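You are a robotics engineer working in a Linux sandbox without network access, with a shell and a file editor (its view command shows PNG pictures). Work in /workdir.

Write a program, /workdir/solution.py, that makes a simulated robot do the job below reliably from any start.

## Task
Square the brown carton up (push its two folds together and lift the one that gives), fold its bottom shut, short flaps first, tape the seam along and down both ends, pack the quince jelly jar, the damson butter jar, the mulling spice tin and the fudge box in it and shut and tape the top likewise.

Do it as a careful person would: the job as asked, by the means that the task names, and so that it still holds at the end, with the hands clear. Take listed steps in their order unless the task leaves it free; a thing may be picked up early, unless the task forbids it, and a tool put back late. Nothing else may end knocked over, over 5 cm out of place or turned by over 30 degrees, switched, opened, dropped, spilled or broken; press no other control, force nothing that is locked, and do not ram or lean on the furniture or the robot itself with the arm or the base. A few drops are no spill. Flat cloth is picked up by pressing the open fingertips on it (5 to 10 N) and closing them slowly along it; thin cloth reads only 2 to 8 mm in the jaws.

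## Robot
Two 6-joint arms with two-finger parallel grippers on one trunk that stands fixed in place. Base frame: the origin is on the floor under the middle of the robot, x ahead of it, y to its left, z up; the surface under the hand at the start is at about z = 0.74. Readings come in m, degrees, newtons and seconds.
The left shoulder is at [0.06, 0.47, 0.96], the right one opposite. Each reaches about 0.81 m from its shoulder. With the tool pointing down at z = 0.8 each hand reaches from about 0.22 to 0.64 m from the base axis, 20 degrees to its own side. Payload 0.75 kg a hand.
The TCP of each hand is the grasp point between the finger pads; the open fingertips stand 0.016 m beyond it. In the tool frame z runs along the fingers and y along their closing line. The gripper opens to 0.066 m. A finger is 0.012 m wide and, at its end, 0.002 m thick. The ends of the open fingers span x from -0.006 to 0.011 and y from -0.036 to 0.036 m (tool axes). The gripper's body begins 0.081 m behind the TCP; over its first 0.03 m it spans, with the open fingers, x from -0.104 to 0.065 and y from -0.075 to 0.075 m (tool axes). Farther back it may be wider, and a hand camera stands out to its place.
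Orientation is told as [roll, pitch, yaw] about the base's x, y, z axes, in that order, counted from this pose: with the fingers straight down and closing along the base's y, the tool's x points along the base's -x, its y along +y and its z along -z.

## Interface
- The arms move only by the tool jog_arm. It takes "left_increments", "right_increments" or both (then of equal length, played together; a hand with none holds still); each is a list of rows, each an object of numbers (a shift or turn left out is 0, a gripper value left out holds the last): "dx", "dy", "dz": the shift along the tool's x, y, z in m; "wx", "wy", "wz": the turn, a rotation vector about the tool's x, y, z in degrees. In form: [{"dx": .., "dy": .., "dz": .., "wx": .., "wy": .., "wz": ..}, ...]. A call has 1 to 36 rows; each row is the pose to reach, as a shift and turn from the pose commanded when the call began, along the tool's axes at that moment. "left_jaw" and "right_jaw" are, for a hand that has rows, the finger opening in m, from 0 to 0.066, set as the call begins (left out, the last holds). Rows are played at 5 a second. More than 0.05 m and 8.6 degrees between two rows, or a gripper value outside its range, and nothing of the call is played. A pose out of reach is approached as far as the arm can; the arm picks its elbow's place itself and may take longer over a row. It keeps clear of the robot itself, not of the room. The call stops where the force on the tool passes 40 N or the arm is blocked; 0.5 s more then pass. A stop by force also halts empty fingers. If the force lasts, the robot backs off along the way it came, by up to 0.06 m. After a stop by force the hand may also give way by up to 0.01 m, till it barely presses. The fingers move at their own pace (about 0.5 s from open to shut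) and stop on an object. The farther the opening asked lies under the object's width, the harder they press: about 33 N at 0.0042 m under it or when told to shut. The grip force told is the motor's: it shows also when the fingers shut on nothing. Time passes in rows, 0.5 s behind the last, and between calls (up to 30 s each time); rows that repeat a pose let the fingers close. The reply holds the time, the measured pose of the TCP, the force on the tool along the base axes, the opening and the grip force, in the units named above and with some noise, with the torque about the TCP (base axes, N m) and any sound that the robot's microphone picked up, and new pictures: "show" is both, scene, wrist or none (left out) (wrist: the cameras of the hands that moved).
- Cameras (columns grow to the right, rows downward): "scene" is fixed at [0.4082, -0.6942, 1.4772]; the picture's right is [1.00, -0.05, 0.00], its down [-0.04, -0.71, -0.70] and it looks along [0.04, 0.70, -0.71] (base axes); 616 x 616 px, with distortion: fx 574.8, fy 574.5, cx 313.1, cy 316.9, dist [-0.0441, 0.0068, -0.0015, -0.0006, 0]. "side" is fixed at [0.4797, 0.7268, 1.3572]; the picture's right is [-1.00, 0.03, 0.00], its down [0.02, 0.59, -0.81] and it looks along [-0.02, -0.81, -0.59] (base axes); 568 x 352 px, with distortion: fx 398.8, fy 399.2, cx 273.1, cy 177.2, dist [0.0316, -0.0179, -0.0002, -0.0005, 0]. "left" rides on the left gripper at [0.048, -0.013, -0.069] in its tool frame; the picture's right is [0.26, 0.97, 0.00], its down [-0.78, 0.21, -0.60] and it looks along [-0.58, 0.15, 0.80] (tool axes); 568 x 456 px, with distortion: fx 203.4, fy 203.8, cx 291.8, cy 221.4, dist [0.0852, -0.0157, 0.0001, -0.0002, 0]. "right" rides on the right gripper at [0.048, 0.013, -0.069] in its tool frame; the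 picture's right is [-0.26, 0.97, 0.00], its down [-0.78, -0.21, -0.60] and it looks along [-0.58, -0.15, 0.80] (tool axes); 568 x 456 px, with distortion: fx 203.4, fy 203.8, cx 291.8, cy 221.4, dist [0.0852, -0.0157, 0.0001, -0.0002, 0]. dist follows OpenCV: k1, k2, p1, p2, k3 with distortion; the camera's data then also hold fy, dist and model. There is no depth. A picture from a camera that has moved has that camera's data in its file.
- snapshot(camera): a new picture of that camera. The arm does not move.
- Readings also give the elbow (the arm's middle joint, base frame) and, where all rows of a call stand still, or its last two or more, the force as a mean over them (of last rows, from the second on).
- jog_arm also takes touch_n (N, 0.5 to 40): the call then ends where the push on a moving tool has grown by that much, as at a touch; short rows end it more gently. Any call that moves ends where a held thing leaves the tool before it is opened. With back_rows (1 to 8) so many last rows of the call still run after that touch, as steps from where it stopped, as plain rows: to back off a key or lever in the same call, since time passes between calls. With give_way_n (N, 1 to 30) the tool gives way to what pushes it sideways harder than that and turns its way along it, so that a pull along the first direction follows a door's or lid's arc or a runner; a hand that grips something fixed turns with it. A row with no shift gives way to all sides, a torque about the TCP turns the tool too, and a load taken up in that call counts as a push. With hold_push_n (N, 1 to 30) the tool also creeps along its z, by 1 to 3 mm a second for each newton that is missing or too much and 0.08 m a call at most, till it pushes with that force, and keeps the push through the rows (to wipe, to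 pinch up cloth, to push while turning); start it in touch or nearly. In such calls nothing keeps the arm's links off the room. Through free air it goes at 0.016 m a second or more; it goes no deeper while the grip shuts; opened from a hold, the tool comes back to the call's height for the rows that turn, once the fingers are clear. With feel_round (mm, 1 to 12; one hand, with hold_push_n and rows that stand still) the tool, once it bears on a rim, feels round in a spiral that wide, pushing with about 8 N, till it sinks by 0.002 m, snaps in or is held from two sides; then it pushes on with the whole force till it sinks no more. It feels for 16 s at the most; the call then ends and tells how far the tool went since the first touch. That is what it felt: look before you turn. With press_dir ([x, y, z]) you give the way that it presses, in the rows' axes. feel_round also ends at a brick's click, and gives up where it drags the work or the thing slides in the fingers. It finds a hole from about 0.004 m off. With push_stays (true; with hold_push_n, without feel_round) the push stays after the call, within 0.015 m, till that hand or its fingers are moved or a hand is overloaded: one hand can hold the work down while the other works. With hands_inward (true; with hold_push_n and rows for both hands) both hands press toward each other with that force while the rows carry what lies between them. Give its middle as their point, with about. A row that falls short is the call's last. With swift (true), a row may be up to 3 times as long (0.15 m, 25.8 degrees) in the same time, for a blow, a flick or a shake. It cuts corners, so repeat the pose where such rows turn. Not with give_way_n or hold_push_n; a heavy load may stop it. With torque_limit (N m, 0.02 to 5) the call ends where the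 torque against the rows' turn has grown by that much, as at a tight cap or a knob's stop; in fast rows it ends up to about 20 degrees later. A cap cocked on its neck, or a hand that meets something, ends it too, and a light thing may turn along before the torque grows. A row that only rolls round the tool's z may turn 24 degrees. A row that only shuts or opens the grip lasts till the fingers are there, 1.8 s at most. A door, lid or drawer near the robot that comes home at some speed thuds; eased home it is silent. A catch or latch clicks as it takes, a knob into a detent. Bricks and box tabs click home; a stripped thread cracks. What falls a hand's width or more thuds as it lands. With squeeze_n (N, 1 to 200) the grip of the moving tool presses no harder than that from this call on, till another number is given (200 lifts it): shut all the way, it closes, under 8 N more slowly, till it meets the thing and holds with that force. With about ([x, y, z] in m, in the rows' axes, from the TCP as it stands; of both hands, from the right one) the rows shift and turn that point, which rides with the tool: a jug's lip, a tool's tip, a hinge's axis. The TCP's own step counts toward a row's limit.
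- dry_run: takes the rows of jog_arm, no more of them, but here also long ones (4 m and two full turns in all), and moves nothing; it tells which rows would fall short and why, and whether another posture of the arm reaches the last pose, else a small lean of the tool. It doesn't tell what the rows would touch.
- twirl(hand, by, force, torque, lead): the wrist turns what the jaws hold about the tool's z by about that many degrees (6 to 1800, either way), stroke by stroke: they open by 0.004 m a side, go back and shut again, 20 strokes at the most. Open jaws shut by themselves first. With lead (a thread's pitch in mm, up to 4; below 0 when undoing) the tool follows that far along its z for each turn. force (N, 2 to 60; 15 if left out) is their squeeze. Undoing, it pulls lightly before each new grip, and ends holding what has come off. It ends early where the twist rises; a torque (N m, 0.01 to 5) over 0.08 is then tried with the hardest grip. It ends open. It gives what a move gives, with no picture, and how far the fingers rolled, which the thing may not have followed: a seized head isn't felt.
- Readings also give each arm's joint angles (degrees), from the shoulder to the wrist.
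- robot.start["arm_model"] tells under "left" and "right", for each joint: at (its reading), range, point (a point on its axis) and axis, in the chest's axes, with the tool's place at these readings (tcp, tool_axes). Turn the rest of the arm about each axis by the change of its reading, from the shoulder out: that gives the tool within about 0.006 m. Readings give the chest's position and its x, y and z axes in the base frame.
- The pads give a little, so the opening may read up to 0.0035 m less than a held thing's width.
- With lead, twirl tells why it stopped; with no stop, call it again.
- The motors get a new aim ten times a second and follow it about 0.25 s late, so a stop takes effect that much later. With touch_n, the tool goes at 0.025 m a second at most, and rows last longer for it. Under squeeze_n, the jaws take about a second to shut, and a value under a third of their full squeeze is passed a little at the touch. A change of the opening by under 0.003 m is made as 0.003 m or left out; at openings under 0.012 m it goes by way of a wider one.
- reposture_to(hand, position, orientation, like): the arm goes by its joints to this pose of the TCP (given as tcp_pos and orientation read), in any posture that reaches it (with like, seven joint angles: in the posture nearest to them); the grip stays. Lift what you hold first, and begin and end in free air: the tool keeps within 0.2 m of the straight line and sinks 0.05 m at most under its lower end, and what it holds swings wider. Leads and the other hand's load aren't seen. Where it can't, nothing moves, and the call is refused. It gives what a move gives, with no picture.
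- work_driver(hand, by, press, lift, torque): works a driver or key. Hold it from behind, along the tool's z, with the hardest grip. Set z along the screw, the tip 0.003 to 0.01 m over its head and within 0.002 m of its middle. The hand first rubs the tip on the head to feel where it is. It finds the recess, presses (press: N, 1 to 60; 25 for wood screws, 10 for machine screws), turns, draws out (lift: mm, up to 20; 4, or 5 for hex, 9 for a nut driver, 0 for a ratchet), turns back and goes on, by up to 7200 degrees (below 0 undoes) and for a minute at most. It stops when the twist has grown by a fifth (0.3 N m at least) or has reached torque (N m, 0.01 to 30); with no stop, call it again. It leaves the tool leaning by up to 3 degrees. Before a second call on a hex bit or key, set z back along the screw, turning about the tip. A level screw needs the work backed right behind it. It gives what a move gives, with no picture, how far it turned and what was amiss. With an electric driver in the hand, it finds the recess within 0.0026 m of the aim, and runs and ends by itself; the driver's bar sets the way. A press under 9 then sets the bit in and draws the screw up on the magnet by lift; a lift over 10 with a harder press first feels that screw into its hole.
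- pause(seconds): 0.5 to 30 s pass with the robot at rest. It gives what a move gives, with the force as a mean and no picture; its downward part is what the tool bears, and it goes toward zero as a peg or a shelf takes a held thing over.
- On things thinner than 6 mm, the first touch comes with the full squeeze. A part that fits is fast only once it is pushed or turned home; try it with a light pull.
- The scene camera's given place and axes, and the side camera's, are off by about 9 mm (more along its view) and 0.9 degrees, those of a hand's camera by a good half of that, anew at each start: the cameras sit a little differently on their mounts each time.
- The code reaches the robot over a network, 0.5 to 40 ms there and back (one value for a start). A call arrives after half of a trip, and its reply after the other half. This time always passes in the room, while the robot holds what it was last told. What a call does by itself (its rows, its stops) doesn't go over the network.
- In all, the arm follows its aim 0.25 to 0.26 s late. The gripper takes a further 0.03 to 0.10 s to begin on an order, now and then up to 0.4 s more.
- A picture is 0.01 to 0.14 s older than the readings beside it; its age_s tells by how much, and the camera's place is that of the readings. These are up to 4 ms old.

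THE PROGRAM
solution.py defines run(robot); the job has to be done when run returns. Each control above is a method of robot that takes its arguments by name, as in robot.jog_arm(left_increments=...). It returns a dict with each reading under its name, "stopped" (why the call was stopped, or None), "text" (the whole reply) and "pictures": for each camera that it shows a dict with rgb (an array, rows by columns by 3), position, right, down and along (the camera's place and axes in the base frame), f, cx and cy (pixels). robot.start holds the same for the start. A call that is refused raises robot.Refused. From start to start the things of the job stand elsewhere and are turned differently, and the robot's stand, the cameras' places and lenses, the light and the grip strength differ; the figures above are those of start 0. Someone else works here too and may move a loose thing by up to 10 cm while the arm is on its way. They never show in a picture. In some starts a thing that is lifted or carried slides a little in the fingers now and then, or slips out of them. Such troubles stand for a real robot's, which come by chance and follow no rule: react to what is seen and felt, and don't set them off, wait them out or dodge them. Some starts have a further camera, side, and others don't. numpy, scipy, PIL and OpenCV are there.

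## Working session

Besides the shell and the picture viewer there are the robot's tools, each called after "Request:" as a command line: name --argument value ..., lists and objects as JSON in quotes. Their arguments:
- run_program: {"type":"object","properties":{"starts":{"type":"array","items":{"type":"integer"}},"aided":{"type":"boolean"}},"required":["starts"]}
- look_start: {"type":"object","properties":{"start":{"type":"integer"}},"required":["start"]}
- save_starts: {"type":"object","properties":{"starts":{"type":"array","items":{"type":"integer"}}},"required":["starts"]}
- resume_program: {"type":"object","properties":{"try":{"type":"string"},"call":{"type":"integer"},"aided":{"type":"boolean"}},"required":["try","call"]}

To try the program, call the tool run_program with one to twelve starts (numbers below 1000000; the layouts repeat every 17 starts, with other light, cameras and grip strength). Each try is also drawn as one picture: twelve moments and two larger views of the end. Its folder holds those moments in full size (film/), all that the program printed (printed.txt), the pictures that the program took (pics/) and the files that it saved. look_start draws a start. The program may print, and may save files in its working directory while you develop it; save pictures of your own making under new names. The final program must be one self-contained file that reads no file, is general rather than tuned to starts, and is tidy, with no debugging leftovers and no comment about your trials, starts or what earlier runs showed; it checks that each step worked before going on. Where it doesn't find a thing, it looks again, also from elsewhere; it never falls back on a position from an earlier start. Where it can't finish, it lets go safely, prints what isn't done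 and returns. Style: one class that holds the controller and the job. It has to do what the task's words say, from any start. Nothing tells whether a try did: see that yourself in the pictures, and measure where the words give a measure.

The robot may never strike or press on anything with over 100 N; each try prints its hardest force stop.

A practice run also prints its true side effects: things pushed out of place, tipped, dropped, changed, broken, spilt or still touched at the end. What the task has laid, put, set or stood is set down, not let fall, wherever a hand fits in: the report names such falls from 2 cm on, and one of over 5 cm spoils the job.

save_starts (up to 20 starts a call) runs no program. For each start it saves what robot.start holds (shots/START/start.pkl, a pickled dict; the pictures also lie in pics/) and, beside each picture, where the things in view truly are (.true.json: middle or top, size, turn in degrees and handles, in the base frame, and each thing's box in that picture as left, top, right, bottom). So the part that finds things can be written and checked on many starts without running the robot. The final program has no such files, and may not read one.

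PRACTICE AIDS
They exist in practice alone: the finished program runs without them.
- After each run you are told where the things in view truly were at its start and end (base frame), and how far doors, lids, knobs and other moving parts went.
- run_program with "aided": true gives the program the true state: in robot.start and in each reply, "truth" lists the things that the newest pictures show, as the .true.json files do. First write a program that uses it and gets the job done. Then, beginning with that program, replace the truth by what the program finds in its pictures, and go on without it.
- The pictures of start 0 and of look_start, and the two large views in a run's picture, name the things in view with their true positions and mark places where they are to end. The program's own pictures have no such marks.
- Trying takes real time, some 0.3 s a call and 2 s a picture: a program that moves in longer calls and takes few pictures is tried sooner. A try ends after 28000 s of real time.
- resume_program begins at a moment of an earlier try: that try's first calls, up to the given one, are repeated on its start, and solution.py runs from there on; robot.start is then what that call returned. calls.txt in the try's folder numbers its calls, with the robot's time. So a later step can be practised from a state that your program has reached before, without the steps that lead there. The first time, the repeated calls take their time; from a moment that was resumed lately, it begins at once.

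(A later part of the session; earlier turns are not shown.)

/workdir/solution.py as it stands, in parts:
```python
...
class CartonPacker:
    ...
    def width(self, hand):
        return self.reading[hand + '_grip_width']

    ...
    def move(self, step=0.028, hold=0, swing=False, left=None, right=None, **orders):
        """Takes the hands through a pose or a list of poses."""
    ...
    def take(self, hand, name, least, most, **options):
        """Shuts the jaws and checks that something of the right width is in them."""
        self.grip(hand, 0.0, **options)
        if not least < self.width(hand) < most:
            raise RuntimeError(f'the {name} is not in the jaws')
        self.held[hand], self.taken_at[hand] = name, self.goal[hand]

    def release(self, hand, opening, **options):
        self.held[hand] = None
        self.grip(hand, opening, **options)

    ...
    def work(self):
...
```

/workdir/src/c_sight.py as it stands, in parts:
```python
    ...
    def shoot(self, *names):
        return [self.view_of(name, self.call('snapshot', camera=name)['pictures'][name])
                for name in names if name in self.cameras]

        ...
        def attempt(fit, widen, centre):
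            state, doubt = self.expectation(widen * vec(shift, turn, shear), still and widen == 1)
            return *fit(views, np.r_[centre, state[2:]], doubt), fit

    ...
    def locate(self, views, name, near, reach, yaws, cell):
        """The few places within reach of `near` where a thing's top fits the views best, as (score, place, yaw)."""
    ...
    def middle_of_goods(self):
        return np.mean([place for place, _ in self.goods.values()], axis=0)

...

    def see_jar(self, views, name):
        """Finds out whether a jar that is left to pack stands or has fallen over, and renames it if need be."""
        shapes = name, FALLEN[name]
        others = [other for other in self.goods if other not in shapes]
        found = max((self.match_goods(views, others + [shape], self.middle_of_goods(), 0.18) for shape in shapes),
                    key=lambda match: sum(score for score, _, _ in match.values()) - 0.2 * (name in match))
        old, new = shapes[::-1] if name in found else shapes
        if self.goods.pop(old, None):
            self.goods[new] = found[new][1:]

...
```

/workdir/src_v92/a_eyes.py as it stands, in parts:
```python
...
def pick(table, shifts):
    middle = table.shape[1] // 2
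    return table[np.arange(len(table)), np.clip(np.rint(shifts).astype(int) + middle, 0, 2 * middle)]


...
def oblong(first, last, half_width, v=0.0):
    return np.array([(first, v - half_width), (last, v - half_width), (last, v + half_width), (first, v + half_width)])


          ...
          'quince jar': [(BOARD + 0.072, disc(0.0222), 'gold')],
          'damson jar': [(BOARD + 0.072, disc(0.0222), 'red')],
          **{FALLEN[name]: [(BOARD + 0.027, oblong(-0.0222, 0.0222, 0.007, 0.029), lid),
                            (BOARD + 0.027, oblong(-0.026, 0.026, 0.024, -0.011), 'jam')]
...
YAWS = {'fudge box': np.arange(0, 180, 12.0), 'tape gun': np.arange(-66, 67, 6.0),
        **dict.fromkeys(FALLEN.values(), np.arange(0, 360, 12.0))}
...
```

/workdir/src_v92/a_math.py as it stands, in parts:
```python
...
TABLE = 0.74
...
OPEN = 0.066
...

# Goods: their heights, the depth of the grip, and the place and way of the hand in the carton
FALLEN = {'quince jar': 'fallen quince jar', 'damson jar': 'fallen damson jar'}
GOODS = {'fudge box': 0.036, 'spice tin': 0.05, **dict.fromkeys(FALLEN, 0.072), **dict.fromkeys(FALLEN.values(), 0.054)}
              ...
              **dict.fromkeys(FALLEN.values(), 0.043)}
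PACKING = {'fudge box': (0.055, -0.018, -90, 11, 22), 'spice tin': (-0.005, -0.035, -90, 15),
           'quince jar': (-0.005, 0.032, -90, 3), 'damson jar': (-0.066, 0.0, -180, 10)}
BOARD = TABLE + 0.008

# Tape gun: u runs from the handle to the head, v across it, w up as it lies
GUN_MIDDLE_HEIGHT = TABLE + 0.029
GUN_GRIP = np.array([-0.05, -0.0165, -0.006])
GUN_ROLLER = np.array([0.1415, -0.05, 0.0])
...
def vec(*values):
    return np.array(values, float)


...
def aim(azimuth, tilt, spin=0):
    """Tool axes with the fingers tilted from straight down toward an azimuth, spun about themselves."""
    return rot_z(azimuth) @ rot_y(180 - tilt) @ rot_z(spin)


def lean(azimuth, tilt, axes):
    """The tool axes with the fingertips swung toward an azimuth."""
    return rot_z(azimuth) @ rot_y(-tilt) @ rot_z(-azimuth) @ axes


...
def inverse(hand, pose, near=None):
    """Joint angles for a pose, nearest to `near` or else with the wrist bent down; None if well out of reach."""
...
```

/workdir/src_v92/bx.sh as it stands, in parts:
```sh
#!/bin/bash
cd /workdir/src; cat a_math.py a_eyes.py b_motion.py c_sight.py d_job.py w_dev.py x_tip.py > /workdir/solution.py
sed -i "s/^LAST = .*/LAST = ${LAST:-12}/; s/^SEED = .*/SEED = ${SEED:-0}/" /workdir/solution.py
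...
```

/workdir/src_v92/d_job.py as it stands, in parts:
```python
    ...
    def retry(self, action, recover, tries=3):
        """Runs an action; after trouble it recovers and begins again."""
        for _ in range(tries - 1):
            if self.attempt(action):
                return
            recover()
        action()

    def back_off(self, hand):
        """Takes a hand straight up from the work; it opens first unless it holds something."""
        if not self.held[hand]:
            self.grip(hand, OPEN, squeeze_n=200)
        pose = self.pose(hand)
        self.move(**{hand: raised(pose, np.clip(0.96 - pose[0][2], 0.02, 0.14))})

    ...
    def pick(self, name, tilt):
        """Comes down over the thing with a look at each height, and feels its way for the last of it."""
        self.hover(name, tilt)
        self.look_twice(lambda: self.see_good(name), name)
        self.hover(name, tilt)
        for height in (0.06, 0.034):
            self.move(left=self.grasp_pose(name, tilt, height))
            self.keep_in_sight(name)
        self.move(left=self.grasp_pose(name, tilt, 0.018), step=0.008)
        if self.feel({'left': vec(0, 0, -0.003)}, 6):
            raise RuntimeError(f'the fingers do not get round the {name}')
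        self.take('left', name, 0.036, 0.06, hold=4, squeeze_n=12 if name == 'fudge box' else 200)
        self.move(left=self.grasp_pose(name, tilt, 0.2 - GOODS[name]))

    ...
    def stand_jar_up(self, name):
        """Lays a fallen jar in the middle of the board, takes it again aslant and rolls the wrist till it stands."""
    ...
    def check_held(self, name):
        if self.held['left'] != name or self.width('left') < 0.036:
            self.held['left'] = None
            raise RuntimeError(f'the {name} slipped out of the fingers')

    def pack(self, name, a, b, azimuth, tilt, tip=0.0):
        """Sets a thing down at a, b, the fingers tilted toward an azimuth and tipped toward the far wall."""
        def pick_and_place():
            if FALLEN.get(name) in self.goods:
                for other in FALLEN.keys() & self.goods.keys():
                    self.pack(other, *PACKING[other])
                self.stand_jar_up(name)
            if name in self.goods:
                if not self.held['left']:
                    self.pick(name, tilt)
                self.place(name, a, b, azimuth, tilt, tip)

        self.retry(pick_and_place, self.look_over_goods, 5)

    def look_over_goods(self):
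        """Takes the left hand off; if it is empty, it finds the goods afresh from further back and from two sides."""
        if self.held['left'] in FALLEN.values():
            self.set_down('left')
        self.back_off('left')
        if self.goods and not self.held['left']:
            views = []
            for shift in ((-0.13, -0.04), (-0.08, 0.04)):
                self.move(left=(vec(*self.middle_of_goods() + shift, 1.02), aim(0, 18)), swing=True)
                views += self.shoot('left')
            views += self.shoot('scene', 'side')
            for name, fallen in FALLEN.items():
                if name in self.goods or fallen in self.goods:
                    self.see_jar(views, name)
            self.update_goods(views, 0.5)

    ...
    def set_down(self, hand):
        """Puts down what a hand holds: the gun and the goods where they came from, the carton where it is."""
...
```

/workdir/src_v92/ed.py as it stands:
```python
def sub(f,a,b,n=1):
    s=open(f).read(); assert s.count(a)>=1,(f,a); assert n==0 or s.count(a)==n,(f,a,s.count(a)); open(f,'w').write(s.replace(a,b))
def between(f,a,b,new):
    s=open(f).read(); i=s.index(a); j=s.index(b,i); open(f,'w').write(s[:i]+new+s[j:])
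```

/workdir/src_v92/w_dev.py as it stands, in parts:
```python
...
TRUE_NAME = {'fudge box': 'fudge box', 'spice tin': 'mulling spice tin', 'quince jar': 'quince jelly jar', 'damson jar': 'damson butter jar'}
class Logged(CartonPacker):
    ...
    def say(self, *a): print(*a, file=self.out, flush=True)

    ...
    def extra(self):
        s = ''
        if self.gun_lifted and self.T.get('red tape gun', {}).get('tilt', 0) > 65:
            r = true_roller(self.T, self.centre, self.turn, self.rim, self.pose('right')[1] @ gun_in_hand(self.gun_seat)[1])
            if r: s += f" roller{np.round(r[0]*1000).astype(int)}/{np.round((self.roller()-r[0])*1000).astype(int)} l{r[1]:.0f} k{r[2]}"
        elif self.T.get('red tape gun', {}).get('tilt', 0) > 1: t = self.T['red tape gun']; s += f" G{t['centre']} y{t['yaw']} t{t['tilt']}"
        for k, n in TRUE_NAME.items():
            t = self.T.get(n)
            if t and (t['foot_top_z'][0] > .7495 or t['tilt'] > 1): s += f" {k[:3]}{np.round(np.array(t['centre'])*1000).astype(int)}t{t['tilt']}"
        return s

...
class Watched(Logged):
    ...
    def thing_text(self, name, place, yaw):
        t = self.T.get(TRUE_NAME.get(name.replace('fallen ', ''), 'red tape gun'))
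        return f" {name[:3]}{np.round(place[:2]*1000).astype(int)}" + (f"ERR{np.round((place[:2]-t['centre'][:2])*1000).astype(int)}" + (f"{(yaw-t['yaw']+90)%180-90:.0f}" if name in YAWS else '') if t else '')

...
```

View /tmp/m.png

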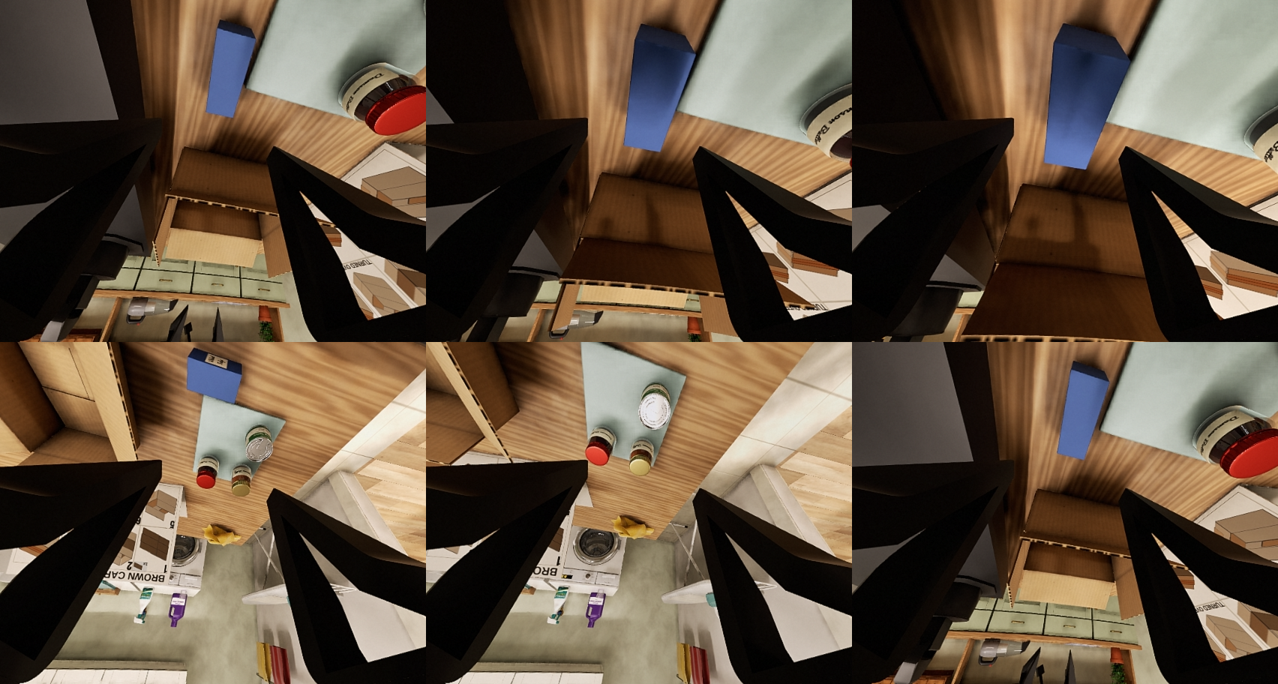

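```bash
cd /workdir/src; python3 - <<'E'
from ed import *
between('a_math.py',"FALLEN = {'quince jar'","BOARD = TABLE + 0.008","""PACKING = {'fudge box': (0.055, -0.018, -90, 11, 22), 'spice tin': (-0.005, -0.035, -90, 15),
           'quince jar': (-0.005, 0.032, -90, 3), 'damson jar': (-0.066, 0.0, -180, 10)}
JARS = {'quince jar', 'damson jar'}
FALLEN = {name: 'fallen ' + name for name in PACKING}
GOODS = dict(zip([*PACKING, *FALLEN.values()], (0.036, 0.05, 0.072, 0.072, 0.052, 0.052, 0.054, 0.054)))
GRIP_DEPTH = dict(zip(GOODS, (0.014, 0.014, 0.018, 0.018, 0.03, 0.041, 0.043, 0.043)))
""")
sub('a_math.py',"# Goods: their heights, the depth of the grip, and the place and way of the hand in the carton","# Goods: the place and way of the hand in the carton; their heights and the depth of the grip, standing and fallen")
sub('a_eyes.py',"""          **{FALLEN[name]: [(BOARD + 0.027, oblong(-0.0222""","""          'fallen fudge box': [(BOARD + 0.048, oblong(-0.018, 0.018, 0.0385), 'blue')],
          'fallen spice tin': [(BOARD + 0.026, oblong(-0.026, 0.026, 0.025), None)],
          **{FALLEN[name]: [(BOARD + 0.027, oblong(-0.0222""")
sub('c_sight.py',"def see_jar(self","def see_lie(self")
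sub('c_sight.py',"whether a jar that is left","whether a thing that is left")
sub('d_job.py',"self.see_jar(","self.see_lie(")
sub('d_job.py',"self.take('left', name, 0.036, 0.06, hold=4, squeeze_n=12 if name == 'fudge box' else 200)","self.take('left', name, 0.028, 0.06, hold=4, squeeze_n=12 if 'box' in name else 200)")
sub('d_job.py',"self.width('left') < 0.036:","self.width('left') < 0.028:")
between('d_job.py',"        def pick_and_place():","        self.retry(pick_and_place","""        def pick_and_place():
            if name in JARS and FALLEN[name] in self.goods:
                for other in JARS & self.goods.keys():
                    self.pack(other, *PACKING[other])
                self.stand_jar_up(name)
            for shape in {name, FALLEN[name]} & self.goods.keys():
                if not self.held['left']:
                    self.pick(shape, tilt)
                self.place(shape, a, b, azimuth, tilt, tip)

""")
between('d_job.py',"        \"\"\"Takes the left hand off; if it is empty","            views += self.shoot('scene', 'side')","""        \"\"\"Takes the left hand off; if it is empty, it finds the goods afresh from three places further back.\"\"\"
        if self.held['left'] in [FALLEN[jar] for jar in JARS]:
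            self.set_down('left')
        self.back_off('left')
        if self.goods and not self.held['left']:
            views = []
            for shift, tilt in (((-0.13, -0.04), 18), ((-0.08, 0.04), 18), ((-0.1, 0.0), 0)):
                self.move(left=(vec(*self.middle_of_goods() + shift, 1.02), aim(0, tilt)), swing=True)
                views += self.shoot('left')
""")
E
cat > x_tip.py <<'E'


class Exp(Watched):
    """Tips things over on purpose, several times, before they are packed."""

    def truth_of(self, name):
        self.shoot('left', 'scene', 'side'); return self.T.get(TRUE_NAME[name])

    def tip(self, name, rng):
        lying = FALLEN[name] in self.goods; shape = FALLEN[name] if lying else name
        self.pick(shape, PACKING[name][3])
        wide = rng.random() < .5
        for n in range(30000):
            az = rng.uniform(-150, 110); way = rng.uniform(0, 360)
            if 'box' in name: way = az + rng.choice((-90, 90)) + rng.uniform(-25, 25)
            place = self.board + (rng.uniform((-.12, -.12), (.12, -.02)) if wide and n < 10000 else rng.uniform(-.06, .06, 2) * (1, .8) - (0, .025))
            axes = lean(way, rng.uniform(0, 60) if lying else rng.uniform(45, 62), aim(az, 0))
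            P = vec(*place, .84) + np.array([(-.115, 0, -.112), (-.115, 0, -.155), (0, .075, -.095), (0, -.075, -.095), (.07, 0, -.095), (0, 0, -.2), (0, 0, .05), (0, 0, 0)]) @ axes.T
            if any(np.linalg.norm(P[P[:, 2] < .87, :2] - p, axis=1).min() < .072 for o, (p, _) in self.goods.items() if o != shape): continue
            if not (P[:, 2].min() > .79 and P[:, 0].min() > .23 and P[:, 1].min() > self.centre[1] + .17): continue
            q = inverse('left', (vec(*place, .84), axes)); q2 = inverse('left', (vec(*place, .94), axes))
            if q is not None and q2 is not None and abs(q[4]) > 20 and q[4] < 118 and q[2] > 25 and np.abs(q[[3, 5]]).max() < 165: break
        else: place, axes = self.goods[shape][0], aim(self.grasp[0], 40)
        self.move(left=(vec(*place, .94), axes), swing=True)
        self.move(left=(vec(*place, rng.uniform(.84, .87)), axes))
        self.release('left', OPEN, hold=4)

    def see_lie(self, views, name):
        near = self.middle_of_goods()
        found = {shape: self.locate(views, shape, near, 0.18, YAWS.get(shape, [0.0]), 0.002)[0] for shape in (name, FALLEN[name])}
        t = self.T.get(TRUE_NAME[name], {})
        self.say(f'   lie#{len(self.looks)-1}', *[f'{self.thing_text(n, p, y)} y{y:.0f} {s:.2f}' for n, (s, p, y) in found.items()], 'TRUE', t.get('centre'), t.get('tilt'), t.get('yaw'), t.get('foot_top_z'))
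        super().see_lie(views, name)
        if t and (45 < t['tilt'] < 135) != (FALLEN[name] in self.goods): self.say('   BAD lie', name)
        if t and FIX:
            self.goods.pop(name, 0); self.goods.pop(FALLEN[name], 0); shape = FALLEN[name] if 45 < t['tilt'] < 135 else name
            self.goods[shape] = np.array(t['centre'][:2]), self.locate(views, shape, np.array(t['centre'][:2]), 0.006, YAWS.get(shape, [0.0]), 0.002)[0][2]

    def update_goods(self, views, least):
        if not FIX: return super().update_goods(views, least)
        return {n: (1, *g) for n, g in self.goods.items()}

    def refine(self, views, name, place, yaw):
        r = super().refine(views, name, place, yaw); t = self.T.get(TRUE_NAME.get(name.replace('fallen ', '')))
        if FIX and t and (r[0] < .85 or name == 'fallen spice tin'): return 1, np.array(t['centre'][:2]), r[2]
        return r

    def see_packed(self, name, a, b):
        return super().see_packed(name, a, b) or FIX

    def pack(self, name, *a):
        if not hasattr(self, 'board'): self.board = np.array(self.T0board())
        if not hasattr(self, 'tips'):
            self.rng2 = np.random.default_rng(int(self.reading['time'] * 10) + SEED); self.tips = dict(TIPS)
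        self.tip_till_fallen(name)
        super().pack(name, *a)

    def tip_till_fallen(self, name):
        while self.tips.get(name) and (name in self.goods or FIX and FALLEN[name] in self.goods):
            self.tips[name] -= 1; self.say(f'--- tip {name} call={self.n}')
            self.attempt(lambda: self.tip(name, self.rng2)); self.look_over_goods()

    def T0board(self):
        return self.goods['damson jar'][0] + vec(-.05, .044)


TIPS = {}
SEED = 0
FIX = True


def run(robot):
    Exp(robot).work()
E
cp ../src_v92/x_tip.py x_tip_jars.txt
sed -i "s/^\[ -n \"\$TIPS\" \].*/[ -n \"\$TIPS\" ] \&\& sed -i \"s\/^TIPS = .*\/TIPS = dict(zip(PACKING, (\$TIPS)))\/\" \/workdir\/solution.py/" bx.sh; cat bx.sh; grep -n "self.board" [bcd]_*.py | head -3; TIPS=3,3,0,0 LAST=10 bash bx.sh; tail -9 ../solution.py; cat ../dev/tl.sh
```

```text
#!/bin/bash
cd /workdir/src; cat a_math.py a_eyes.py b_motion.py c_sight.py d_job.py w_dev.py x_tip.py > /workdir/solution.py
sed -i "s/^LAST = .*/LAST = ${LAST:-12}/; s/^SEED = .*/SEED = ${SEED:-0}/" /workdir/solution.py
[ -n "$TIPS" ] && sed -i "s/^TIPS = .*/TIPS = dict(zip(PACKING, ($TIPS)))/" /workdir/solution.py
[ -n "$FIX" ] && sed -i "s/^FIX = .*/FIX = $FIX/" /workdir/solution.py
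python3 -m py_compile /workdir/solution.py
d_job.py:81:        self.board, ahead = self.middle_of_goods(), self.centre[0]
d_job.py:844:            return vec(*self.board, BOARD + height) + TCP_TO_TIP * axes[:, 2], axes
d_job.py:854:        self.shift_sideways(-1, min(self.board[1], self.goods[fallen][0][1]) - 0.26)


TIPS = dict(zip(PACKING, (3,3,0,0)))
SEED = 0
FIX = True


def run(robot):
    Exp(robot).work()
#!/bin/bash
sed -E 's/t=[0-9.]+ S\([^|]*//; s/ (spi|fud)\[[^]]*\]t[0-9]( |$)/ /g' /workdir/runs/$1/out.txt | tr -s ' ' | awk -v f="${2:-=== 12}" 'index($0,f)==1{p=1} p' | grep -v "${HIDE:-hover\|back_off\|look_over\|pick:\|tip:\|grasp\|goods#}" | cut -c1-${W:-170}
```

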